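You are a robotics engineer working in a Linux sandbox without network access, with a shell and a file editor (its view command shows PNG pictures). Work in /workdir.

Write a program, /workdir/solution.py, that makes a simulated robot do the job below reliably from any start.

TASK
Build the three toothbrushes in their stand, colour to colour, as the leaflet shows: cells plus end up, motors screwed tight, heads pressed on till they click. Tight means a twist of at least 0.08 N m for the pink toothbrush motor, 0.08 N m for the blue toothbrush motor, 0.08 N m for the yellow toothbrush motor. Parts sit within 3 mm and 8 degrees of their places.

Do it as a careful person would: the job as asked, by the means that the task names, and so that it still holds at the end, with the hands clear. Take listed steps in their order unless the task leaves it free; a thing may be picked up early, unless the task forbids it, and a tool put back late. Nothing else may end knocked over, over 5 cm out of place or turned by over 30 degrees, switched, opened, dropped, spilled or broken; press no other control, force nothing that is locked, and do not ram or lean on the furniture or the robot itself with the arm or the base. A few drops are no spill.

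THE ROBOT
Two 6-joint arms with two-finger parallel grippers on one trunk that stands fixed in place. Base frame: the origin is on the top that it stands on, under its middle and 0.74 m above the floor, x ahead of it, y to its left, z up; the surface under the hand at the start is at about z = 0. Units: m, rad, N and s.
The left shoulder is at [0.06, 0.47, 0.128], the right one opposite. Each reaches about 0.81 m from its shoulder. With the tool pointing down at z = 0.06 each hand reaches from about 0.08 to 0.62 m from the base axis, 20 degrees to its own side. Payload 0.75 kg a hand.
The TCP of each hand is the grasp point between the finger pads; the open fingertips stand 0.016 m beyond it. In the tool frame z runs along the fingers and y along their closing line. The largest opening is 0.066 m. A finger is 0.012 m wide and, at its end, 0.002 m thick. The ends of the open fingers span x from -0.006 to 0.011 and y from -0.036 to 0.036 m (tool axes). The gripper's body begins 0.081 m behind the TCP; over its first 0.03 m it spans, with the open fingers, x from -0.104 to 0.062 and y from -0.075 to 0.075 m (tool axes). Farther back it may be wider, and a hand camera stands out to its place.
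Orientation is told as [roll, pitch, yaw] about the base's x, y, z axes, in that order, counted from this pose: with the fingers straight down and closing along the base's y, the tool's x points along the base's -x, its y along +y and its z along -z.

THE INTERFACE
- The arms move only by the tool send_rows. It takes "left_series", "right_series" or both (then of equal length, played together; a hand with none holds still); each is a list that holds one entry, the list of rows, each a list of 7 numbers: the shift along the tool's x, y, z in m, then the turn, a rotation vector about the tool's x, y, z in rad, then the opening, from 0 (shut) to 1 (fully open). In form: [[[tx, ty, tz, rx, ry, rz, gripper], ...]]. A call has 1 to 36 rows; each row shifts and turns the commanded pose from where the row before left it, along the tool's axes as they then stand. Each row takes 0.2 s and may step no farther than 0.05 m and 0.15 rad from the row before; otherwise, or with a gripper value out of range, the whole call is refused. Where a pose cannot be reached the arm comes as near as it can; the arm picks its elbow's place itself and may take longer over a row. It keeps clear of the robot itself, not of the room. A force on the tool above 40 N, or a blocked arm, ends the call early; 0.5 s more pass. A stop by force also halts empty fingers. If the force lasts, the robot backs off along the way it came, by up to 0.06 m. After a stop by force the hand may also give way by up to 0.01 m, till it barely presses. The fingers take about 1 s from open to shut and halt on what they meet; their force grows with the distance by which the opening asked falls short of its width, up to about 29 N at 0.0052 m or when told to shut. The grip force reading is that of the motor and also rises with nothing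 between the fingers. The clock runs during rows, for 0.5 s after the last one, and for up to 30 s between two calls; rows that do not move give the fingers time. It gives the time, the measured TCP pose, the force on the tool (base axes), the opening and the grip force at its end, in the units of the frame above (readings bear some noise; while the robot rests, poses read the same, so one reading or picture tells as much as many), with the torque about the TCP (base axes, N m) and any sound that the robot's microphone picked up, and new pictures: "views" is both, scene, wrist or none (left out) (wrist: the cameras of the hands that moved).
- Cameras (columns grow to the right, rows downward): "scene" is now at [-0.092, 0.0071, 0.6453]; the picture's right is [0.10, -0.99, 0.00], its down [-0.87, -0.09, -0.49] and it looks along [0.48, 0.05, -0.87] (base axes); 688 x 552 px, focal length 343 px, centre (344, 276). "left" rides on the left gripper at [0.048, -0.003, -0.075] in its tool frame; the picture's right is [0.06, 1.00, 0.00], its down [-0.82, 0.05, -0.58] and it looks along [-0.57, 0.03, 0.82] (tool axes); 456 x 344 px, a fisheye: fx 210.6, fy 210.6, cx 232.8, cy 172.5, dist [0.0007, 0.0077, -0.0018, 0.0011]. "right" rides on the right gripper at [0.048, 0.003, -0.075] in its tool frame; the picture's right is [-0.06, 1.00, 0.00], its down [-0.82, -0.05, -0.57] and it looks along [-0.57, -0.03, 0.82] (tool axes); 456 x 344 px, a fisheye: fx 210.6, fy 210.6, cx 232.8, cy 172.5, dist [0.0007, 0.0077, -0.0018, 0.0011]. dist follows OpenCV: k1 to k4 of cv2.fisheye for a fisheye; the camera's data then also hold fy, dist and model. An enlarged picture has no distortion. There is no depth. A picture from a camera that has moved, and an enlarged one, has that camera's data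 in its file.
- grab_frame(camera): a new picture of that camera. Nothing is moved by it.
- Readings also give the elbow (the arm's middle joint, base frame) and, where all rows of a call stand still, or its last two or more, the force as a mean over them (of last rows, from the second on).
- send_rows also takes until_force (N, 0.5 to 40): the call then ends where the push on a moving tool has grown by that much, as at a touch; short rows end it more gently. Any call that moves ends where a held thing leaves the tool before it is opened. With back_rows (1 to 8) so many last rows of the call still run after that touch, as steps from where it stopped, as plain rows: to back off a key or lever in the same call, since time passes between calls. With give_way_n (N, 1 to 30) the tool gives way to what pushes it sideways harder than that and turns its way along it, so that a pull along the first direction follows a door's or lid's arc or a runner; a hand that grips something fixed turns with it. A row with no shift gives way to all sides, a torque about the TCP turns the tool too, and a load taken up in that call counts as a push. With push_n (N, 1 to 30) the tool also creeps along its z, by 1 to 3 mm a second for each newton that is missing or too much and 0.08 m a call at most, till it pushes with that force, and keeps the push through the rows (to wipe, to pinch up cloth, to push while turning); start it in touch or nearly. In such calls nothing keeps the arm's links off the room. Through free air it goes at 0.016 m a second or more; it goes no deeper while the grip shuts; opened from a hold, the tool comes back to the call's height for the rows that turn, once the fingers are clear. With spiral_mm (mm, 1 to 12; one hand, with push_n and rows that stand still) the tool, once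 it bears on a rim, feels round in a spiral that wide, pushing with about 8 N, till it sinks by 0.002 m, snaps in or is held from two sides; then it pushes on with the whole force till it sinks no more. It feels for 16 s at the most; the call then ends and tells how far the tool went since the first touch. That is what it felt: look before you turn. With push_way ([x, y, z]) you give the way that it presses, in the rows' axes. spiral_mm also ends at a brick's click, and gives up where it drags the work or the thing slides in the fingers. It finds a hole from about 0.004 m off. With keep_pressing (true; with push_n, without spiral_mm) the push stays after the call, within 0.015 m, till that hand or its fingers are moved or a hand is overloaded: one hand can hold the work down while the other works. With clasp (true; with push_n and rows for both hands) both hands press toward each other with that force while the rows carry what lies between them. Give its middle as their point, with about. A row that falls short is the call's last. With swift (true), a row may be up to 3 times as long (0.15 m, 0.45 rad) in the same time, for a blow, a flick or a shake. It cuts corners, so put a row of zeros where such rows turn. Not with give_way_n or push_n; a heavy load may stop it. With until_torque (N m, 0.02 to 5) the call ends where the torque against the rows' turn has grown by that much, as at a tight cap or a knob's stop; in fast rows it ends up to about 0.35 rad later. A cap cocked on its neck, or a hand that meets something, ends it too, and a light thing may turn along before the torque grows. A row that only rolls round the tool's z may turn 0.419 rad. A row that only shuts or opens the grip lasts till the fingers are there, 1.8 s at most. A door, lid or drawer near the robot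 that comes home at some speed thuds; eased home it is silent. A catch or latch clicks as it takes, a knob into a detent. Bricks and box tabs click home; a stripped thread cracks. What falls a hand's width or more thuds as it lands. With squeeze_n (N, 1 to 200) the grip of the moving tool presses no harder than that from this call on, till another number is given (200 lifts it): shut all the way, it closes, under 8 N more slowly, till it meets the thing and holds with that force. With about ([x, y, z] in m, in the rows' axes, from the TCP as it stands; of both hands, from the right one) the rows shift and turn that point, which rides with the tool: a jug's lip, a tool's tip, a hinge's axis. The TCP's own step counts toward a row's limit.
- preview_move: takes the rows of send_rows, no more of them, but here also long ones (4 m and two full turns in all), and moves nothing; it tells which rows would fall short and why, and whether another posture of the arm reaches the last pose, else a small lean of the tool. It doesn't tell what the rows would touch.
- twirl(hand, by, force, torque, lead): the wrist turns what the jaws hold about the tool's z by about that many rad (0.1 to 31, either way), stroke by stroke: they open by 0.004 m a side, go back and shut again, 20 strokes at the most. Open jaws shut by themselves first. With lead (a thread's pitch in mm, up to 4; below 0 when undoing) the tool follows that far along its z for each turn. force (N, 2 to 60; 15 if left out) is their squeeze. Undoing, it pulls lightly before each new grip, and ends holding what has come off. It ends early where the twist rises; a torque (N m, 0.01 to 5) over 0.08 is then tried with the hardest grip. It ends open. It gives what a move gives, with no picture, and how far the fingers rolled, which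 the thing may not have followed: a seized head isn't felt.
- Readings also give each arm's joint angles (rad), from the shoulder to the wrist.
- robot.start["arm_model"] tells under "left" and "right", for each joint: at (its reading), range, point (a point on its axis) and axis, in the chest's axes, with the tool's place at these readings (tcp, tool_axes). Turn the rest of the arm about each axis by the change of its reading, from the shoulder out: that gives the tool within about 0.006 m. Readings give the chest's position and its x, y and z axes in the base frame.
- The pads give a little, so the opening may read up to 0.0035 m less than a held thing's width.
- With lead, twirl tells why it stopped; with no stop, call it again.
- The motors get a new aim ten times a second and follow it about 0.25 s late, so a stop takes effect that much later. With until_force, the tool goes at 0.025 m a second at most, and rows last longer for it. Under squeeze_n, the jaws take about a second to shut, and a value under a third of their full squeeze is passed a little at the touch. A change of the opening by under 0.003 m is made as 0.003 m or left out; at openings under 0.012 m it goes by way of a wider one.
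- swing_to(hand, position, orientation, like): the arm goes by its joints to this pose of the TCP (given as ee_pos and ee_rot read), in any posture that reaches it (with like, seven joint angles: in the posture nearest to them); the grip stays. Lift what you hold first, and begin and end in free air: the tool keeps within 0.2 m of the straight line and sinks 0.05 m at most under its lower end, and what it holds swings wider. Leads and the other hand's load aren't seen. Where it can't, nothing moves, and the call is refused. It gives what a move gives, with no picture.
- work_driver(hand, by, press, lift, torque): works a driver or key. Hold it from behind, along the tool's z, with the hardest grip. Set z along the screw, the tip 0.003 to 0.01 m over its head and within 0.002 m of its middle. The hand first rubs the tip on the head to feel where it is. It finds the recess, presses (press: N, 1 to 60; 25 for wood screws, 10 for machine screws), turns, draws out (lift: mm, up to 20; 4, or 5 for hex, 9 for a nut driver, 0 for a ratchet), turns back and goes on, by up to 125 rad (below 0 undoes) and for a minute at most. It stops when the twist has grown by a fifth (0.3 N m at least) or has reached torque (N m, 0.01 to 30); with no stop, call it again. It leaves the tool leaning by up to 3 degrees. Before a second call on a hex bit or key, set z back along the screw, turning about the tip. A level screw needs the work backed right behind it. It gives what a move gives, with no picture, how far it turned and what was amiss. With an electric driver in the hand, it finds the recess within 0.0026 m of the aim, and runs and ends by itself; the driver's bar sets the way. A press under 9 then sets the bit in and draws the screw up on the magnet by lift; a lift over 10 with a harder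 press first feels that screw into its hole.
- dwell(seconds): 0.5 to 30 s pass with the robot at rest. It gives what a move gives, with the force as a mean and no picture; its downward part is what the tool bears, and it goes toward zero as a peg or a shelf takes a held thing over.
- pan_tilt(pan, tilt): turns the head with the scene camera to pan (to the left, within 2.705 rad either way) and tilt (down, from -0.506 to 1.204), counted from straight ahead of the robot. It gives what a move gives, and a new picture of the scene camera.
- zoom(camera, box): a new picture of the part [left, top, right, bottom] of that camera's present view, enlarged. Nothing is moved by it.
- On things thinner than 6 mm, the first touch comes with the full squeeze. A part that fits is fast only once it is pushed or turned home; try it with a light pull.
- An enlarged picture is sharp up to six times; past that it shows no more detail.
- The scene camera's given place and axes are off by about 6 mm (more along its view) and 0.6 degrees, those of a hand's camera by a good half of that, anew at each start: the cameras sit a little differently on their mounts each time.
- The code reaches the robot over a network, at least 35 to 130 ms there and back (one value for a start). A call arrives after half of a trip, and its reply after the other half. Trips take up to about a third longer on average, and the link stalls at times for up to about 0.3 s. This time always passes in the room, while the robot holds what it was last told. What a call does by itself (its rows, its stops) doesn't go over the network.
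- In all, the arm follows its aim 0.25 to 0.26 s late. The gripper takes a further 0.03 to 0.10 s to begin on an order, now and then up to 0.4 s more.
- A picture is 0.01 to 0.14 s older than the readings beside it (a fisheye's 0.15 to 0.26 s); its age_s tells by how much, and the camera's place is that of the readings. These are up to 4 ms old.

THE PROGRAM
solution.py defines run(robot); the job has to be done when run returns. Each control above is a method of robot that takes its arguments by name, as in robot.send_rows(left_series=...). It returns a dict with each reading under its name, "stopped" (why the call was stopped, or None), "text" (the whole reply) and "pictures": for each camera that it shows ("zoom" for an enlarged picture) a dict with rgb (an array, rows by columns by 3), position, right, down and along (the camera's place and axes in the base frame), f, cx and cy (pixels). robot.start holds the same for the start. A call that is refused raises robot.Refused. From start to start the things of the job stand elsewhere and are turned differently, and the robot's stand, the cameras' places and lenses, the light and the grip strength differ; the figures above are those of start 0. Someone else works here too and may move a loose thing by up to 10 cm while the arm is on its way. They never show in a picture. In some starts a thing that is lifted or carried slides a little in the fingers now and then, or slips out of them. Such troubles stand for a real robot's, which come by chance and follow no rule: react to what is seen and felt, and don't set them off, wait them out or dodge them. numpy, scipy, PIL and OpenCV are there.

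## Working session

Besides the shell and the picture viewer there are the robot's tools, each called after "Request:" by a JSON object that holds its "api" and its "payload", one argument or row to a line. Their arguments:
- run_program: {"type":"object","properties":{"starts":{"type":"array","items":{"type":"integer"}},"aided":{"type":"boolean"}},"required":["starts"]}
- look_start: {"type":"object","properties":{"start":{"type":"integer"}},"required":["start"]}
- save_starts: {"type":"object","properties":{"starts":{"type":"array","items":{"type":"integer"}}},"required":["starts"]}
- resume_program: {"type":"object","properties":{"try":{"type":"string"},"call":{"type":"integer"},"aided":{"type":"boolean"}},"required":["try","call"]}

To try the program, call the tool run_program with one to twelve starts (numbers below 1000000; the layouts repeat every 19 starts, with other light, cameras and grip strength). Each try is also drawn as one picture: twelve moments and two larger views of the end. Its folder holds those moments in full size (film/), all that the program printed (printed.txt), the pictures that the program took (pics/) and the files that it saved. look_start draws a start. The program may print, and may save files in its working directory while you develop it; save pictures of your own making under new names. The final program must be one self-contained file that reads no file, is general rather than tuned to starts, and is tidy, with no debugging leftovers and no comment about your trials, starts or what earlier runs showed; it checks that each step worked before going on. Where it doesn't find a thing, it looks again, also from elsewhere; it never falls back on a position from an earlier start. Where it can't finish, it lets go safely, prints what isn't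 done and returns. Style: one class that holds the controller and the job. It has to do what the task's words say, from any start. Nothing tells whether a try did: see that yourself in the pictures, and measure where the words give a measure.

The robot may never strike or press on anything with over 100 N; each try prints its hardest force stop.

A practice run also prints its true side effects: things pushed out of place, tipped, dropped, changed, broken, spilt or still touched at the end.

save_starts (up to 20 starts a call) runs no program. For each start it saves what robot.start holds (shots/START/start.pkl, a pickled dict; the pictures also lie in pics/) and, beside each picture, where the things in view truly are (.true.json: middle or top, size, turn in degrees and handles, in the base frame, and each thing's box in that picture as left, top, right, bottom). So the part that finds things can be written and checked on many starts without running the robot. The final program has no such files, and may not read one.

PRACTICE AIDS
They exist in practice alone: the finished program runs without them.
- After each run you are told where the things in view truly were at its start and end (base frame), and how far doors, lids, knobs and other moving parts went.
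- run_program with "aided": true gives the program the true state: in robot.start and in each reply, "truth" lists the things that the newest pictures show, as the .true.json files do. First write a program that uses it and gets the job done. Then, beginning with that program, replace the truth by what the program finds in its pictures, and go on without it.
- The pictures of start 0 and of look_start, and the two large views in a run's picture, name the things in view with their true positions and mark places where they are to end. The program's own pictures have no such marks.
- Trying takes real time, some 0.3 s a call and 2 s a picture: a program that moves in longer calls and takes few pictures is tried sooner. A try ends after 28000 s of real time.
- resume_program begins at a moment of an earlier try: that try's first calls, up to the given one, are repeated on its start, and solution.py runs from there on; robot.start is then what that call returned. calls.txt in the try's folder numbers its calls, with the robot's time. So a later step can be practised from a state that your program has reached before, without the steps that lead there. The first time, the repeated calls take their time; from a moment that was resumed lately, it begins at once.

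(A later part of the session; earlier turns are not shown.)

```bash
cd /workdir; cat src/c_vision.py src/d_arm.py
```

```text
# ---------------------------------------------------------------------------------------------------------------------
# Pictures

def colour_shares(rgb):
    """How well each pixel matches each of the eight colours, from 0 to 1."""
    hue, saturation, value = cv2.split(cv2.cvtColor(rgb, cv2.COLOR_RGB2HSV))
    hue = np.where(hue < 12, hue + 360, hue)
    lit = ramp(value, 0.10, 0.18)

    def band(a, b, c, d):
        return np.minimum(ramp(hue, a, b), ramp(hue, d, c))
    return np.dstack([
        band(298, 315, 352, 365) * ramp(saturation, 0.15, 0.28) * lit,
        band(188, 198, 224, 236) * ramp(saturation, 0.25, 0.42) * lit,
        band(41, 47, 66, 80) * ramp(saturation, 0.42, 0.62) * lit,
        band(232, 244, 285, 300) * ramp(saturation, 0.22, 0.38) * lit,
        ramp(saturation, 0.27, 0.15) * ramp(value, 0.18, 0.30),
        ramp(value, 0.33, 0.22) * ramp(saturation * value, 0.11, 0.06),
        band(85, 110, 178, 192) * ramp(saturation, 0.10, 0.20) * ramp(value, 0.06, 0.12),
        band(12, 22, 42, 48) * ramp(saturation, 0.18, 0.30) * lit]).astype(np.float32)


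def white_gains(rgb):
    """Channel gains that take the colour cast out of a camera's pictures."""
    _, saturation, value = cv2.split(cv2.cvtColor(rgb, cv2.COLOR_RGB2HSV))
    pale = rgb[(saturation < 55) & (value > 130) & (value < 245)]
    white = np.median(pale, axis=0) if len(pale) > 200 else np.ones(3)
    return white.mean() / white


def told_pose(picture):
    """The camera's pose in the base frame as the robot tells it."""
    u, _, v = np.linalg.svd(np.column_stack([picture['right'], picture['down'], picture['along']]))
    return frame(picture['position'], u @ v)


def make_view(picture, gains, pose):
    """A picture made ready for measuring; covers lists the (shapes, pose) of what may hide things in it."""
    rgb = cv2.GaussianBlur(picture['rgb'].astype(np.float32) * np.float32(gains / 255), (0, 0), 0.6)
    return Record(rgb=rgb, pose=pose, f=picture['f'], centre=np.array([picture['cx'], picture['cy']]) - 0.45,
                  dist=picture['dist'] if picture.get('model') == 'fisheye' else None,
                  size=np.array(rgb.shape[1::-1]), covers=[])


def project(view, points):
    local = (points - view.pose[:3, 3]) @ view.pose[:3, :3]
    if view.dist is None:
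        scale = 1 / np.maximum(local[..., 2], 1e-4)
    else:
        radius = norm(local[..., :2]) + 1e-12
        angle = np.minimum(np.arctan2(radius, local[..., 2]), 1.45)
        scale = angle * np.polyval([*view.dist[::-1], 1], angle ** 2) / radius
    return view.f * scale[..., None] * local[..., :2] + view.centre


def rays(view, pixels):
    """The directions in which the pixels look."""
    flat = (np.asarray(pixels, float) - view.centre) / view.f
    if view.dist is None:
        return unit(np.concatenate([flat, np.ones_like(flat[..., :1])], axis=-1)) @ view.pose[:3, :3].T
    angle = bent = norm(flat)[..., None]
    for _ in range(3):
        angle = bent / np.polyval([*view.dist[::-1], 1], angle ** 2)
    return np.concatenate([unit(flat) * np.sin(angle), np.cos(angle)], axis=-1) @ view.pose[:3, :3].T


def in_picture(view, pixels, margin=3):
    inside = np.all((pixels > margin) & (pixels < view.size - 1 - margin), axis=-1)
    return inside if view.dist is None else inside & (norm(pixels - view.centre) < 1.08 * view.f)


def covered(view, points, covers):
    hidden = np.zeros(len(points), bool)
    for shapes, pose in covers:
        back = inverse(pose)
        hidden |= hidden_by(shapes, apply(back, view.pose[:3, 3]), apply(back, points))
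    return hidden


def outline(view, shapes, pose, covers, spacing):
    """The visible points of the shapes' outlines; rows of point, outward direction, colour, colour beyond, shape."""
    eye = apply(inverse(pose), view.pose[:3, 3])
    rows = [np.zeros((0, 9))]
    for number, shape in enumerate(shapes):
        ends = silhouette(shape, eye)
        if not len(ends):
            continue
        along = ends[:, 1] - ends[:, 0]
        spans = norm(cross(unit(ends[:, 0] - eye), unit(ends[:, 1] - eye))) * view.f / spacing + 1e-9
        total = np.cumsum(spans)
        at = np.arange(0.5, total[-1], max(1, total[-1] / 160))
        edge = np.searchsorted(total, at)
        points = ends[edge, 1] - along[edge] * ((total[edge] - at) / spans[edge])[:, None]
        outward = unit(cross(points - eye, along[edge]))
        outward *= np.sign(np.sum(outward * (points - shape.centre), axis=1))[:, None]
        if shape.beyond == SHADE:
            outward = -outward
        rows.append(np.hstack([points, outward, np.tile([shape.colour, shape.beyond, number], (len(points), 1))]))
    rows = np.vstack(rows)
    rows = rows[in_picture(view, project(view, apply(pose, rows[:, :3])))]
    return rows[~covered(view, apply(pose, rows[:, :3]), [(shapes, pose), *view.covers, *covers])]


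def find_edges(view, rows, pose, reach):
    """Searches up to reach pixels across each outline point; gives the edge pixels, normals and qualities."""
    points, outward = apply(pose, rows[:, :3]), rows[:, 3:6] @ pose[:3, :3].T
    at = project(view, points)
    tangent = unit(project(view, points + 1e-5 * cross(unit(points - view.pose[:3, 3]), outward)) - at)
    normal = tangent[:, ::-1] * [1, -1]
    normal *= np.sign(np.sum(normal * (project(view, points + 1e-5 * outward) - at), axis=1))[:, None]
    pad, count = 3, 2 * reach + 1
    steps = np.arange(-reach - pad, reach + pad + 1)
    grid = at[:, None] + steps[:, None] * normal[:, None]
    rgb = sum(cv2.remap(view.rgb, (grid + k * tangent[:, None]).astype(np.float32), None, cv2.INTER_LINEAR,
                        borderMode=cv2.BORDER_REPLICATE) for k in (-1, 0, 1)) / 3
    shares = colour_shares(rgb)
    index, colour, beyond = np.arange(len(rows)), rows[:, 6].astype(int), rows[:, 7].astype(int)
    own = shares[index, :, colour]
    other = np.where((beyond < 0)[:, None], 1 - own, shares[index, :, beyond])
    bright = rgb.max(axis=2) + 0.01
    other = np.maximum(other, (beyond == SHADE)[:, None] * ramp(bright.max(axis=1)[:, None] / bright, 1.15, 1.6))
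    slope = norm(rgb[:, 2:] - rgb[:, :-2])
    before, peak, after = (slope[:, pad + k:pad + k + count] for k in (-2, -1, 0))
    quality = (np.maximum(own[:, :count], own[:, 1:count + 1])
               * np.maximum(other[:, 2 * pad:], other[:, 2 * pad - 1:-1])
               * ramp(peak, 0.02, 0.12) * (peak >= before) * (peak >= after) * in_picture(view, grid[:, pad:-pad], 2))
    best = np.argmax(quality * (0.3 + peak) * np.exp(-0.5 * (steps[pad:-pad] / reach) ** 2), axis=1)
    a, b, c = before[index, best], peak[index, best], after[index, best]
    shift = best - reach + np.clip(0.5 * (a - c) / np.minimum(a - 2 * b + c, -1e-6), -0.5, 0.5)
    return at + shift[:, None] * normal, normal, quality[index, best]


def fit(views, shapes, start, spread, reaches=(12, 6, 3, 2), covers=(), spacing=5):
    """Moves the shapes from the start pose till their outlines lie on the edges in the views.

    spread is the covariance of the start pose. The result holds the pose, the information that the edges give on it,
    the number of outline points that met an edge (hits) and their share of all that should be visible.
    """
    pose, weight = start, np.linalg.inv(spread)
    corners = apply(start, np.vstack([shape.points for shape in shapes]))
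    views = [view for view in views if in_picture(view, project(view, corners), -20).any()]
    for reach in reaches:
        expected, seen = 0, []
        for view in views:
            rows = outline(view, shapes, pose, covers, spacing)
            expected += len(rows)
            if len(rows):
                pixels, normals, quality = find_edges(view, rows, pose, reach)
                good = quality > 0.2
                seen.append((view, rows[good], pixels[good], normals[good], quality[good]))
        for scale in (0.6 * reach, 0.3 * reach, max(0.15 * reach, 0.5)):
            information, gradient, hits = np.zeros((6, 6)), np.zeros(6), 0
            for view, rows, pixels, normals, quality in seen:
                points = apply(pose, rows[:, :3])
                moved = np.sum((project(view, points + 1e-5 * np.eye(4, 3)[:, None]) - pixels) * normals, axis=-1)
                errors, slopes = moved[3], (moved[:3] - moved[3]).T / 1e-5
                slopes = np.hstack([slopes, cross(points - pose[:3, 3], slopes)])
                weighted = slopes.T * quality / (1 + (errors / scale) ** 2) ** 2 / max(scale, 1) ** 2
                information += weighted @ slopes
                gradient += weighted @ errors
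                hits += np.sum(np.exp(-errors ** 2 / 2))
            pose = nudged(pose, -np.linalg.solve(information + weight, gradient + weight @ offset(pose, start)))
    return Record(pose=pose, information=information, hits=hits, share=hits / max(expected, 1), seen=seen)


# ---------------------------------------------------------------------------------------------------------------------
# The arms. Joint angles come in two kinds: as read from the motors, and true, with the estimated errors added.

TOOL_DOWN = np.diag([-1.0, 1.0, -1.0])
JOINTS = [0, 1, 3, 4, 5, 6]
JOINT_PLAY = np.array([0.0028, 0.012, 0.0055, 0.0025, 0.0028, 0.0025])
BASE, OFFSETS, SAG, EYE, LOCAL = slice(0, 6), slice(6, 12), slice(12, 16), slice(16, 22), slice(22, 28)
ERROR_SPREAD = np.array([0.012, 0.012, 0.004, 0.010, 0.014, 0.030, 0.008, 0.008, 0.010, 0.040, 0.025, 0.035,
                         0.002, 0.003, 0.006, 0.006, 0.004, 0.004, 0.005, 0.004, 0.004, 0.004,
                         0.0008, 0.0008, 0.001, 0.002, 0.002, 0.002])


def tool_reading(reply, name):
    turn = Rotation.from_euler('xyz', reply[name + '_ee_rot']).as_matrix()
    return frame(reply[name + '_ee_pos'], turn @ TOOL_DOWN)


def make_arm(start, name):
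    model = start['arm_model'][name]
    points, tcp = np.array(model['point'])[JOINTS], np.array(model['tcp'])
    angles, side = np.array(model['at'])[JOINTS], -np.sign(model['axis'][0][2])
    upper = points[2] - points[1]
    heading = rotation(-side * angles[0] * Z) @ X
    return Record(name=name, side=side, limits=np.array(model['range'])[JOINTS],
                  shoulder=points[1] + start['chest position'], lean=np.arctan2(upper @ heading, upper[2]) - angles[1],
                  lengths=(norm(upper), norm(points[4] - points[2]), norm(tcp - points[4])),
                  eye=inverse(tool_reading(start, name)) @ told_pose(start['pictures'][name]),
                  base=np.eye(4), errors=np.zeros(len(ERROR_SPREAD)), spread=np.diag(ERROR_SPREAD ** 2), sighted=None,
                  read=None, aim=None, way=np.zeros(6), droop=np.zeros(6), grip=1.0, opening=None, load=None)


def turns(axis, angles):
    skew = cross(np.eye(3), axis)
    angles = np.asarray(angles)[..., None, None]
    return np.eye(3) + np.sin(angles) * skew + (1 - np.cos(angles)) * (skew @ skew)


def links(arm, joints):
    """Elbow, wrist, tool pose and the joints' gravity loads in the base frame, for any number of joint vectors."""
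    q = np.moveaxis(joints, -1, 0)
    spin = -arm.side * Z
    waist = turns(spin, q[0])
    upper = (waist @ turns(Y, q[1] + arm.lean))[..., 2] * arm.lengths[0]
    forearm = waist @ turns(Y, q[1] + q[2]) @ turns(spin, q[3])
    axes = forearm @ turns(Y, q[4]) @ turns(spin, q[5])
    fore, hand = forearm[..., 2] * arm.lengths[1], axes[..., 2] * arm.lengths[2]
    tool = np.zeros(q.shape[1:] + (4, 4))
    tool[..., :3, :3], tool[..., :3, 3], tool[..., 3, 3] = axes, arm.shoulder + upper + fore + hand, 1
    moments = (20 * upper + 12.5 * fore + 4.4 * hand, 12.5 * fore + 4.4 * hand, 4.4 * hand, 4.4 * hand)
    hinges = (waist[..., 1], waist[..., 1], forearm @ spin, forearm[..., 1])
    loads = np.stack([np.sum(hinge * cross(moment, -Z), axis=-1) for hinge, moment in zip(hinges, moments)], axis=-1)
    return Record(elbow=arm.shoulder + upper, wrist=arm.shoulder + upper + fore, tool=tool, loads=loads)


def solve_joints(arm, tools):
    """The joint angles, elbow up, for any number of tool poses in the base frame; out of reach the arm is straight."""
    upper, fore, hand = arm.lengths
    wrist = tools[..., :3, 3] - tools[..., :3, 2] * hand - arm.shoulder
    heading, distance = np.arctan2(wrist[..., 1], wrist[..., 0]), norm(wrist)
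    pitch = np.arctan2(norm(wrist[..., :2]), wrist[..., 2])

    def corner(near, far):
        return np.arccos(np.clip((near ** 2 + distance ** 2 - far ** 2) / (2 * near * distance), -1, 1))
    shoulder, forearm = pitch - corner(upper, fore) - arm.lean, pitch + corner(fore, upper)
    rest = np.swapaxes(turns(Z, heading) @ turns(Y, forearm), -1, -2) @ tools[..., :3, :3]
    return np.stack([-arm.side * heading, shoulder, forearm - shoulder,
                     -arm.side * np.arctan2(rest[..., 1, 2], rest[..., 0, 2]),
                     np.arccos(np.clip(rest[..., 2, 2], -1, 1)),
                     -arm.side * np.arctan2(rest[..., 2, 1], -rest[..., 2, 0])], axis=-1)


def joint_errors(arm, joints, errors):
    sag = links(arm, joints).loads * errors[SAG]
    return errors[OFFSETS] + errors[LOCAL] + np.pad(sag, [(0, 0)] * (sag.ndim - 1) + [(1, 1)])


def base_pose(arm, errors):
    """Where the base frame lies in the world, as far as this arm is concerned."""
    return nudged(arm.base @ frame(arm.shoulder), errors[BASE]) @ frame(-arm.shoulder)


def true_joints(arm):
    return arm.read + joint_errors(arm, arm.read, arm.errors)


def read_joints(arm, joints):
    """What the motors read when the joints truly stand at these angles."""
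    return joints - joint_errors(arm, joints - joint_errors(arm, joints, arm.errors), arm.errors)


def tool_pose(arm, joints=None):
    return base_pose(arm, arm.errors) @ links(arm, true_joints(arm) if joints is None else joints).tool


def joints_for(arm, tools):
    return solve_joints(arm, inverse(base_pose(arm, arm.errors)) @ tools)


def eye_pose(arm, errors):
    """The hand camera's pose in the tool frame."""
    return nudged(arm.eye, errors[EYE])


def camera_pose(arm, errors):
    tool = links(arm, arm.read + joint_errors(arm, arm.read, errors)).tool
    return base_pose(arm, errors) @ tool @ eye_pose(arm, errors)


def forget_local_errors(arm):
    """The part of the joint errors that no rule explains fades as the arm moves away from its last sighting."""
    kept = 0.0 if arm.sighted is None else np.exp(-norm(arm.read - arm.sighted) / 1.5)
    fade = np.ones(len(arm.errors))
    fade[LOCAL] = kept
    arm.errors = arm.errors * fade
    arm.spread = arm.spread * np.outer(fade, fade) + np.diag((1 - fade ** 2) * ERROR_SPREAD ** 2)
    arm.sighted = arm.read


def error_slopes(arm, seen_pose):
    """How the pose seen_pose(errors) changes with each of the arm's errors."""
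    now = seen_pose(arm.errors)
    steps = np.eye(len(arm.errors)) * 1e-6
    return np.column_stack([offset(seen_pose(arm.errors + step), now) / 1e-6 for step in steps])


def learn_errors(arm, slopes, found, information):
    """Kalman update of the arm's errors from a pose that was found this step away from where it was expected."""
    gain = arm.spread @ slopes.T @ np.linalg.solve(np.eye(6) + information @ slopes @ arm.spread @ slopes.T, information)
    arm.errors = arm.errors + gain @ found
    arm.spread = arm.spread - gain @ slopes @ arm.spread
    arm.spread = (arm.spread + arm.spread.T) / 2
```

```bash
cd /workdir; cat src/e_plan.py src/f_search.py
```

```text
# ---------------------------------------------------------------------------------------------------------------------
# The hand, what it must keep clear of, and the choice of grasps and ways

FULL_OPENING, FINGERTIP, PAD_X = 0.066, 0.0152, 0.0034
SPARE_OPENING, ELBOW_ROOM, DETOUR_COST = 0.009, 0.05, 1.0
LEANS = np.radians([0] + [side * lean for lean in (12, 24, 36, 47, 58, 72, 90, 110, 130) for side in (1, -1)])


def finger_section(z):
    """The spans of a finger along the tool's x and, counted from half the opening, along its y."""
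    back = FINGERTIP - z
    return (-0.0016 - 0.354 * back, 0.0084 + 0.198 * back), (0.099 * back, min(0.0015 + 0.473 * back, 0.040))


def finger_shapes(opening, up_to=-0.081):
    corners = np.vstack([rectangle(*finger_section(z), z) for z in (FINGERTIP, up_to)]) + opening / 2 * Y
    return [solid(corners * [1, side, 1], BLACK) for side in (1, -1)]


def hand_balls(opening):
    """Balls that fill the hand, with a margin that grows away from the fingertips; rows of centre and radius."""
    balls = []
    for z in (0.0148, 0.011, 0.006, 0.0, -0.008, -0.018, -0.030, -0.045, -0.063):
        (x0, x1), (y0, y1) = finger_section(z)
        radius = (y1 - y0) / 2
        balls += [(x, side * (opening / 2 + y0 + radius), z, radius + 0.06 * (FINGERTIP - z))
                  for x in np.linspace(x0 + 0.7 * radius, x1 - 0.7 * radius, 3) for side in (1, -1)]
    balls += [(x, y, -0.096, 0.021) for x in (-0.027, 0, 0.027) for y in np.linspace(-0.063, 0.063, 6)]
    balls += [(0.050, 0, -0.077, 0.021), (-0.052, 0, -0.120, 0.028), (0, 0, -0.14, 0.045), (0, 0, -0.2, 0.05)]
    balls += [(x, y, z, 0.021) for x, z in ((-0.072, -0.104), (-0.090, -0.098), (-0.088, -0.118)) for y in (-0.01, 0.01)]
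    return np.array(balls)


def load_balls(part, held):
    """Balls that fill a part which is held at this pose in the tool frame."""
    balls = [(*apply(held, z * Z), radius) for radius, low, high in part.form.bulk
             for z in np.linspace(low + 0.6 * radius, high - 0.6 * radius, 2 + int((high - low) / radius))]
    return np.array(balls)


def prism(pose, half, corner=0.0):
    """An obstacle: a box whose upright edges are rounded by corner."""
    half = np.asarray(half, float)
    return Record(back=inverse(pose), half=half, corner=corner, centre=pose[:3, 3], extent=np.abs(pose[:3, :3]) @ half)


def post(pose, radius, low, high):
    return prism(pose @ frame((low + high) / 2 * Z), (radius, radius, (high - low) / 2), radius)


def part_obstacles(part, pose):
    return [post(pose, *piece) for piece in part.form.bulk]


def board_obstacles():
    obstacles = [prism(frame(), (*BOARD_HALF, BOARD_TOP)), prism(frame(), (0.030, 0.094, STAND_TOP)),
                 prism(frame(), (0.0345, 0.0985, 0.019))]
    for y in HOLDER_Y:
        obstacles += [prism(frame((0.060, y, 0)), (0.015, 0.017, 0.022)), post(frame((-0.030, y, 0)), 0.0115, 0, 0.028),
                      post(frame((0.060, -y, 0)), 0.009, 0, 0.024), post(frame((0, -y, 0)), 0.004, 0, 0.028),
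                      post(frame((-0.060, -y, 0)), 0.004, 0, 0.021)]
    return obstacles


def gaps(points, radii, obstacles, most=0.03):
    """How far each ball is from the table and the obstacles, counted up to most."""
    flat, radii = points.reshape(-1, 3), np.broadcast_to(radii, points.shape[:-1]).ravel()
    gap, under = np.minimum(flat[:, 2] - radii, most), flat[:, 2] - radii - most
    for obstacle in obstacles:
        near = np.flatnonzero(under < obstacle.centre[2] + obstacle.extent[2])
        for axis in (1, 0):
            near = near[np.abs(flat[near, axis] - obstacle.centre[axis]) < obstacle.extent[axis] + radii[near] + most]
        if len(near):
            beyond = np.abs(apply(obstacle.back, flat[near])) - obstacle.half
            corner = beyond[:, :2] + obstacle.corner
            side = norm(np.maximum(corner, 0)) + np.minimum(corner.max(1), 0) - obstacle.corner
            distance = np.hypot(np.maximum(side, 0), np.maximum(beyond[:, 2], 0))
            distance += np.minimum(np.maximum(side, beyond[:, 2]), 0)
            gap[near] = np.minimum(gap[near], distance - radii[near])
    return gap.reshape(points.shape[:-1])


def arm_balls(arm, joints, balls):
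    """The centres and radii of the hand's and the forearm's balls in the world, for rows of joint angles."""
    base, parts = base_pose(arm, arm.errors), links(arm, joints)
    hand = balls[:, :3] @ np.swapaxes(parts.tool[:, :3, :3], 1, 2) + parts.tool[:, None, :3, 3]
    forearm = parts.wrist[:, None] + (parts.elbow - parts.wrist)[:, None] * np.linspace(0.2, 1, 5)[:, None]
    return apply(base, np.concatenate([hand, forearm], axis=1)), np.concatenate([balls[:, 3], np.full(5, 0.05)])


def clearance(arm, joints, balls, obstacles):
    return gaps(*arm_balls(arm, joints, balls), obstacles).min(axis=1)


def slack(arm, joints):
    """How far, in rad, each posture is from a joint's end, a straight elbow or wrist, or an elbow that stands out."""
    low, high = arm.limits[:, 0] + 0.1, arm.limits[:, 1] - 0.1
    low[2], low[4] = arm.lean + 0.25, 0.25
    inside = np.minimum(joints - low, high - joints).min(axis=-1)
    out = -np.sin(joints[..., 1] + arm.lean) * arm.lengths[0] * np.sin(joints[..., 0])
    return np.minimum(inside, (ELBOW_ROOM - out) / arm.lengths[0])


def straight(start, end, step=0.01):
    """Tool poses along the straight way from start to end, both included."""
    change = offset(end, start)
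    count = int(np.ceil(max(norm(change[:3]) / step, norm(change[3:]) / (4 * step), 1)))
    return np.array([nudged(start, change * share) for share in np.linspace(0, 1, count + 1)])


def swing(start, end):
    """Joint angles along the even turn of all joints from start to end, both included."""
    return np.linspace(start, end, 2 + int(np.sum(np.abs(end - start) * [50, 50, 40, 20, 20, 12])))


def raised(arm, joints, height):
    """Joint angles that take the tool straight up, drawing it in or out where the arm needs that."""
    start, shoulder = tool_pose(arm, joints), apply(base_pose(arm, arm.errors), arm.shoulder)
    inward = unit((shoulder - start[:3, 3]) * [1, 1, 0])
    for draw in (0, 0.3, -0.3, 0.7, -0.7):
        way = joints_for(arm, straight(start, shifted(start, height * (Z + draw * inward))))
        if slack(arm, way).min() > min(slack(arm, joints), 0) - 0.05 and np.abs(np.diff(way, axis=0)).max() < 0.3:
            return way
    return joints[None]


def find_way(arm, start, goal, balls, obstacles, rest):
    """The legs of the clearest short way between two postures, or None."""
    ends = clearance(arm, np.array([start, goal]), balls, obstacles)
    heights = tool_pose(arm, np.array([start, goal]))[:, 2, 3]
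    best = Record(legs=None, lack=0.008)
    for via in ([], [rest]):
        for level in (heights.min(), *(heights.max() + np.array([0, 0.03, 0.06, 0.10, 0.15]))):
            up, down = raised(arm, start, max(level - heights[0], 0)), raised(arm, goal, max(level - heights[1], 0))
            stops = [up[-1], *via, down[-1]]
            legs = [up, *(swing(a, b) for a, b in zip(stops, stops[1:])), down[::-1]]
            way = np.vstack(legs)
            tools = tool_pose(arm, way)[:, :3, 3]
            gone = np.concatenate([[0], np.cumsum(norm(np.diff(tools, axis=0)) + 0.05 * norm(np.diff(way, axis=0)))])
            wanted = np.minimum(np.minimum(ends[0] + 0.15 * gone, ends[1] + 0.15 * (gone[-1] - gone)), 0.018)
            lack = np.max(wanted - clearance(arm, way, balls, obstacles))
            if lack < best.lack:
                best = Record(legs=legs, lack=lack)
            if lack < 0.002:
                return legs
    return best.legs


def vantage(arm, target, distance, heading, obstacles):
    """The posture from which the hand camera, looking as steeply as it can, sees the target past the fingers, or None."""
    choices = np.array([(lean, turn) for lean in np.arange(0.2, -0.9, -0.2) for turn in np.arange(-1.6, 1.7, 0.4)])
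    tools = np.tile(np.eye(4), (len(choices), 1, 1))
    tools[:, :3, :3] = turns(Z, heading + choices[:, 1]) @ turns(Y, choices[:, 0]) @ TOOL_DOWN
    tools[:, :3, 3] = target - tools[:, :3, :3] @ (arm.eye[:3, 3] + distance * rotation(-0.2 * Y) @ Z)
    joints = joints_for(arm, tools)
    costs = 4 * (choices[:, 0] - 0.2) ** 2 + choices[:, 1] ** 2
    usable = (slack(arm, joints) > 0.05) & (clearance(arm, joints, hand_balls(FULL_OPENING), obstacles) > 0.012)
    return joints[usable][np.argmin(costs[usable])] if usable.any() else None


def grasp_pose(height, depth, spin, lean):
    """The tool's pose in the part's frame: the pads close across the part's axis at this height."""
    return frame(height * Z, rotation(spin * Z) @ rotation(lean * Y) @ TOOL_DOWN) @ frame((-PAD_X, 0, -depth))


@cache
def all_grasps(kind):
    """The grasps of a part by way of holding it and by spin, and how far each must draw back to be clear of it."""
    form = FORMS[kind]
    ways = [(*grip, lean) for grip in form.grips for lean in LEANS]
    poses = np.array([[grasp_pose(height, depth, spin, lean) for spin in SPINS] for height, depth, lean in ways])
    backoffs = [max(0.04, 0.022 + (form.length - height) * np.cos(lean)) for height, _, lean in ways]
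    return Record(poses=poses, backoffs=np.array(backoffs), costs=np.repeat(0.2 * np.arange(len(form.grips)), len(LEANS)))


def rate_stations(arm, tools, opening, backoff, lift, obstacles):
    """The cost of working at each of these tool poses, coming along the fingers and going straight up, or reverse."""
    costs = np.full(len(tools), np.inf)
    chosen = np.flatnonzero((tools[:, 2, 2] < 0.1) & (np.abs(tools[:, 2, 1]) < 0.72))
    ways = np.tile(tools[chosen], (4, 1, 1, 1))
    ways[1:3, :, :3, 3] -= ways[0, :, :3, 2] * backoff[chosen, None] * np.array([0.5, 1])[:, None, None]
    ways[3, :, 2, 3] += lift
    joints = joints_for(arm, ways)
    room = slack(arm, joints).min(axis=0)
    clear = np.where((room > 0) & (np.ptp(joints, axis=0).max(axis=1) < 0.9), 0.012, 0)
    for postures in joints:
        usable = clear > 0.002
        gap = gaps(*arm_balls(arm, postures[usable], hand_balls(opening)), obstacles, 0.012)
        gap[:, :18] += 0.002
        clear[usable] = np.minimum(clear[usable], gap.min(axis=1))
    tilt = np.arccos(np.clip(-ways[0, :, 2, 2], -1, 1))
    cost = (0.7 * tilt ** 2 + 2 * ways[0, :, 2, 1] ** 2 + ramp(room, 0.3, 0) ** 2 + 2 * ramp(clear, 0.008, 0.002) ** 2
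            + 0.03 * joints[0, :, 3] ** 2 + 0.02 * joints[0, :, 5] ** 2)
    costs[chosen] = np.where(clear > 0.002, cost, np.inf)
    return costs


def rate_grasps(arm, part, pose, obstacles, lift=0.03, wanted=True):
    """The cost of each of the part's grasps when it is at this pose; only the wanted ways of holding it are rated."""
    grasps = all_grasps(part.kind)
    costs = np.full(grasps.poses.shape[:2], np.inf)
    wanted = np.broadcast_to(wanted, len(costs))
    costs[wanted] = rate_stations(arm, (pose @ grasps.poses[wanted]).reshape(-1, 4, 4), part.form.width + SPARE_OPENING,
                                  np.repeat(grasps.backoffs[wanted], len(SPINS)), lift, obstacles).reshape(-1, len(SPINS))
    return costs + grasps.costs[:, None]


def spun(costs):
    """For each spin of the part, the costs of its grasps."""
    return np.array([np.roll(costs, -spin, axis=1) for spin in range(len(SPINS))])


def best_move(arm, part, goal, costs, fits):
    """The cheapest of the moves whose costs are given by spin at the goal, way of holding and spin of the grasp."""
    fits, grasps = list(fits), all_grasps(part.kind)
    spin, way, turn = np.unravel_index(np.argmin(costs[fits]), costs[fits].shape)
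    return Record(arm=arm, part=part, cost=costs[fits].min(), grasp=grasps.poses[way, turn], backoff=grasps.backoffs[way],
                  goal=goal @ frame(axes=rotation(SPINS[fits[spin]] * Z)), pocket=None)


def free_spots(obstacles, radius):
    """Places on the board and on the table before it where a part may be set down."""
    spots = np.array([(x, y) for x in (-0.185, -0.135, -0.066, 0.062) for y in np.arange(-0.24, 0.25, 0.04)])
    room = gaps(np.column_stack([spots, ground(spots) + 0.04]), 0.0, obstacles, 0.04)
    lower = gaps(np.column_stack([spots, ground(spots) + 0.02]), 0.0, obstacles, 0.04)
    return spots[(room > radius + 0.015) & (lower > 0.019)]


def plan_move(arms, part, pocket, obstacles_for):
    """The next move that brings the part to the pocket: straight there, or to where it can be taken better."""
    form, seat = part.form, seat_pose(part, pocket)
    obstacles = {arm.name: obstacles_for(arm) for arm in arms}
    taking = {arm.name: rate_grasps(arm, part, part.pose, obstacles[arm.name]) for arm in arms}
    putting = {arm.name: spun(rate_grasps(arm, part, seat, obstacles[arm.name], form.mouth - form.seat + 0.015))
               for arm in arms}
    best = min((best_move(arm, part, seat, taking[arm.name] + putting[arm.name], form.fits) for arm in arms),
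               key=lambda move: move.cost)
    best.pocket = pocket
    return best, taking, putting, obstacles


def plan_detour(arms, part, taking, putting, obstacles, limit):
    """The cheapest move under the limit to a free place from which the part can be brought to its pocket, or None."""
    form, best = part.form, None
    spots = free_spots(obstacles[arms[0].name], form.width / 2)
    near = spots[np.argsort(norm(spots - part.pose[:2, 3]))[:8]]
    lies = [pose for heading in SPINS[::3] for pose in lying(form, near, heading) if abs(pose[2, 2]) < 0.01
            and gaps(apply(pose, np.outer([0, 0.5, 1], form.length * Z)) + 0.01 * Z, 0.0, obstacles[arms[0].name]).min() > 0.016]
    putting = {name: costs[list(form.fits)].min(axis=0) for name, costs in putting.items()}
    for poses, fits in ((standing(spots), range(24)), (lies, [0, 12] if len(form.fits) < 24 else range(24))):
        for pose in poses:
            def rate(arm, other_end):
                wanted = other_end[arm.name].min(axis=1) < limit - DETOUR_COST
                return spun(rate_grasps(arm, part, pose, obstacles[arm.name], wanted=wanted)) + other_end[arm.name]
            first = [rate(arm, taking) for arm in arms]
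            if min(costs.min() for costs in first) + DETOUR_COST >= limit:
                continue
            second = np.min([rate(arm, putting).min(axis=(1, 2)) for arm in arms], axis=0) + DETOUR_COST
            for arm, costs in zip(arms, first):
                move = best_move(arm, part, pose, costs + second[:, None, None], fits)
                if move.cost < limit:
                    best, limit = move, move.cost
        if limit < 5:
            break
    return best


# ---------------------------------------------------------------------------------------------------------------------
# Searching: points of known colour are tried at many poses, and the best poses are fitted to the edges

LEAFLET_FACE = frame(axes=rotation((0.47 - np.pi / 2) * Y))
LEAFLET = [mark(apply(LEAFLET_FACE, rectangle((0, 0.297), (-0.21, 0.21), 0)), LEAFLET_FACE[:3, 2], WHITE, WOOD),
           solid(apply(LEAFLET_FACE, block((0, 0.297), (-0.21, 0.21), (-0.004, -0.002), ANY).points), WHITE, WOOD)]


def lattice(*ranges):
    return np.stack(np.meshgrid(*ranges, indexing='ij'), axis=-1).reshape(-1, len(ranges))


def probes(*groups):
    """Joins groups of (points, colour, weight) into one set of probes."""
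    return Record(points=np.vstack([points for points, _, _ in groups]),
                  colours=np.concatenate([np.full(len(points), colour) for points, colour, _ in groups]),
                  weights=np.concatenate([np.full(len(points), weight / len(points)) for points, _, weight in groups]))


def board_probes():
    rim = np.vstack([lattice([-1, 1], np.linspace(-0.9, 0.9, 6)), lattice([-0.6, 0, 0.6], [-1, 1])])
    inside, outside = (np.column_stack([rim * (BOARD_HALF + way), np.full(len(rim), 0.01)]) for way in (-0.012, 0.016))
    labels = [([(-0.021, y, STAND_TOP), (-0.030, y, 0.035)], colour, 0.1) for colour, y in POCKET_Y.items()]
    return probes((inside, GREEN, 0.35), (outside, WOOD, 0.35), *labels)


def leaflet_probes():
    inside = np.vstack([lattice([0.01], np.linspace(-0.2, 0.2, 9), [0]), lattice([0.03, 0.06, 0.09], [-0.2, 0.2], [0])])
    outside = np.vstack([lattice([-0.012], np.linspace(-0.2, 0.2, 9), [0]), lattice([0.01, 0.04], [-0.225, 0.225], [0])])
    return probes((apply(LEAFLET_FACE, inside), WHITE, 0.7), (apply(LEAFLET_FACE, outside), WOOD, 0.3))


def part_probes(part):
    groups = []
    for colour, weight in ((part.colour, 1.0), (WHITE, 0.5)):
        shapes = [shape for shape in part.shapes if shape.colour == colour and shape.planes is not None]
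        for shape in shapes:
            corners = lattice([-1, 1], [-1, 1], [-1, 0, 1] if np.ptp(shape.points[:, 2]) > 0.02 else [0])
            points = shape.centre + corners * np.ptp(shape.points, axis=0) * [0.22, 0.22, 0.4]
            groups.append((points, colour, weight / len(shapes)))
    return probes(*groups)


def weigh_colours(views):
    """Notes for each view how much each pixel speaks for each colour or, showing board or table, against it."""
    for view in views:
        shares = colour_shares(view.rgb)[1:-1, 1:-1]
        background = shares[..., GREEN] + shares[..., WOOD]
        shares[..., [GREEN, WOOD]] *= 2
        view.evidence = np.pad(shares - background[..., None], [(1, 1), (1, 1), (0, 0)])


def blank(views, covers):
    """Takes the pixels that show these known things out of the evidence."""
    for view in views:
        columns, rows = (np.arange(1, size, 3) for size in view.size)
        far = view.pose[:3, 3] + 2 * rays(view, lattice(columns, rows))
        mask = covered(view, far, covers).reshape(len(columns), len(rows)).T.astype(np.uint8)
        mask = cv2.resize(mask, view.size.tolist(), interpolation=cv2.INTER_NEAREST)
        view.evidence[cv2.dilate(mask, np.ones((3, 3), np.uint8)) > 0] = 0


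def support(views, points, colours):
    """The evidence, summed over the views, that the points have these colours."""
    total = np.zeros(points.shape[:-1])
    for view in views:
        pixels = np.rint(np.clip(project(view, points), 0, view.size - 1)).astype(int)
        total += view.evidence[pixels[..., 1], pixels[..., 0], colours]
    return total


def likeliest(views, probe, poses, count, apart):
    """The poses with the most evidence whose probes lie at least so far apart from each other's on average."""
    points = probe.points @ np.swapaxes(poses[:, :3, :3], 1, 2) + poses[:, None, :3, 3]
    scores = support(views, points, probe.colours) @ probe.weights
    order, chosen = np.argsort(-scores)[:np.sum(scores > max(0.5 * scores.max(initial=0), 0.2))], []
    while len(order) and len(chosen) < count:
        chosen.append(poses[order[0]])
        order = order[norm(points[order] - points[order[0]]).mean(axis=1) > apart]
    return chosen


def flat_poses(xs, ys, yaws):
    places = lattice(xs, ys, yaws)
    poses = np.tile(np.eye(4), (len(places), 1, 1))
    poses[:, :2, 3], poses[:, :3, :3] = places[:, :2], turns(Z, places[:, 2])
    return poses


def flattened(pose):
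    return frame(pose[:3, 3] * [1, 1, 0], rotation(np.arctan2(pose[1, 0], pose[0, 0]) * Z))


def find_board(view):
    """The board's pose in the frame in which the view is posed, or None."""
    poses = flat_poses(np.arange(0.10, 0.45, 0.012), np.arange(-0.25, 0.25, 0.012), np.arange(-0.9, 0.91, 0.06))
    spread = np.diag([0.02, 0.02, 0.012, 0.02, 0.02, 0.05]) ** 2
    weigh_colours([view])
    fits = [fit([view], BOARD, pose, spread, (16, 10, 6, 3, 2)) for pose in likeliest([view], board_probes(), poses, 3, 0.02)]
    best = max(fits, key=lambda found: found.hits, default=None)
    return best.pose if best and best.hits > 60 and best.share > 0.3 else None


def find_leaflet(views):
    poses = flat_poses(np.arange(0.10, 0.3, 0.006), np.arange(-0.2, 0.2, 0.008), np.arange(-0.3, 0.31, 0.05))
    spread = np.diag([0.01, 0.01, 0.0005, 0.001, 0.001, 0.03]) ** 2
    for pose in likeliest(views, leaflet_probes(), poses, 1, 0):
        return fit(views, LEAFLET[:1], pose, spread, (8, 4, 2), [(BOARD, np.eye(4))], 8).pose


def coloured_spots(views, colour, spots, heights):
    """Which of the spots have something of this colour over them."""
    points = standing(spots)[:, :3, 3] + np.multiply.outer(heights, Z)[:, None]
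    return support(views, points, colour).max(axis=0) > 0.6


def find_clutter(views):
    """Heaps of the parts' colours that are far larger than any part, as (middle, radius)."""
    xs, ys, heaps = np.arange(-0.3, 0.35, 0.006), np.arange(-0.6, 0.6, 0.006), []
    spots = lattice(xs, ys)
    for colour in COLOUR_NAMES:
        mask = coloured_spots(views, colour, spots, [0.02]).reshape(len(xs), len(ys)).astype(np.uint8)
        for operation, size in ((cv2.MORPH_CLOSE, 3), (cv2.MORPH_OPEN, 11)):
            mask = cv2.morphologyEx(mask, operation, cv2.getStructuringElement(cv2.MORPH_ELLIPSE, (size, size)))
        count, labels = cv2.connectedComponents(mask)
        for label in range(1, count):
            heap = spots[labels.ravel() == label]
            heaps.append((heap.mean(axis=0), np.sqrt(len(heap) / np.pi) * 0.006))
    return heaps


def resting_poses(part, spots):
    """The poses, standing and lying, that put the part's colour over these spots."""
    form = part.form
    height = next(shape.centre[2] for shape in part.shapes if shape.colour == part.colour)
    spins = [frame(axes=rotation(spin * Z)) for spin in SPINS[:form.symmetry:2]]
    upright = [standing(spots) @ spin for spin in spins]
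    flat = [lying(form, spots + (form.length / 2 - height) * np.array([np.cos(heading), np.sin(heading)]), heading)
            for heading in SPINS]
    return np.concatenate(upright), np.concatenate([poses @ spin for poses in flat for spin in spins[::3]])


def pose_spread(part, pose, shift, height, tilt, turn):
    """The covariance of a resting part's pose; it tilts and turns about its middle, and spins only if that shows."""
    axis, lever = pose[:3, 2], np.eye(6)
    lever[:3, 3:] = cross(np.eye(3), -part.form.length / 2 * axis).T
    across = np.eye(3) - np.outer(axis, axis)
    spread = np.diag([shift, shift, height, 0, 0, 0]) ** 2
    spread[3:, 3:] = (across @ np.diag([tilt, tilt, turn]) ** 2 @ across
                      + np.outer(axis, axis) * (turn if part.form.symmetry > 1 else 1e-4) ** 2)
    return lever @ spread @ lever.T


def find_candidates(views, part, spots, covers, count):
    """Fits of the part at the likeliest poses over these spots."""
    spots = spots[coloured_spots(views, part.colour, spots, [0.004, 0.012, 0.021, 0.03])]
    fits = []
    for poses, height, tilt in zip(resting_poses(part, spots), (0.001, 0.003), (0.01, 0.15)):
        for pose in likeliest(views, part_probes(part), poses, count, 0.018):
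            spread = pose_spread(part, pose, 0.005, height, tilt, 0.25)
            fits.append(fit(views, part.shapes, pose, spread, (10, 6, 3, 2), covers, 4))
    return fits


def fit_spin(views, part, found, covers, spins):
    """Fits a part whose section is not round again from these further spins, and gives the best of the fits."""
    if part.form.symmetry == 1:
        return found
    starts = [found.pose @ frame(axes=rotation(spin * Z)) for spin in spins]
    return max([found] + [fit(views, part.shapes, start, pose_spread(part, start, 0.001, 0.0005, 0.01, 0.2), (4, 3, 2), covers, 4)
                          for start in starts], key=lambda result: result.hits)
```

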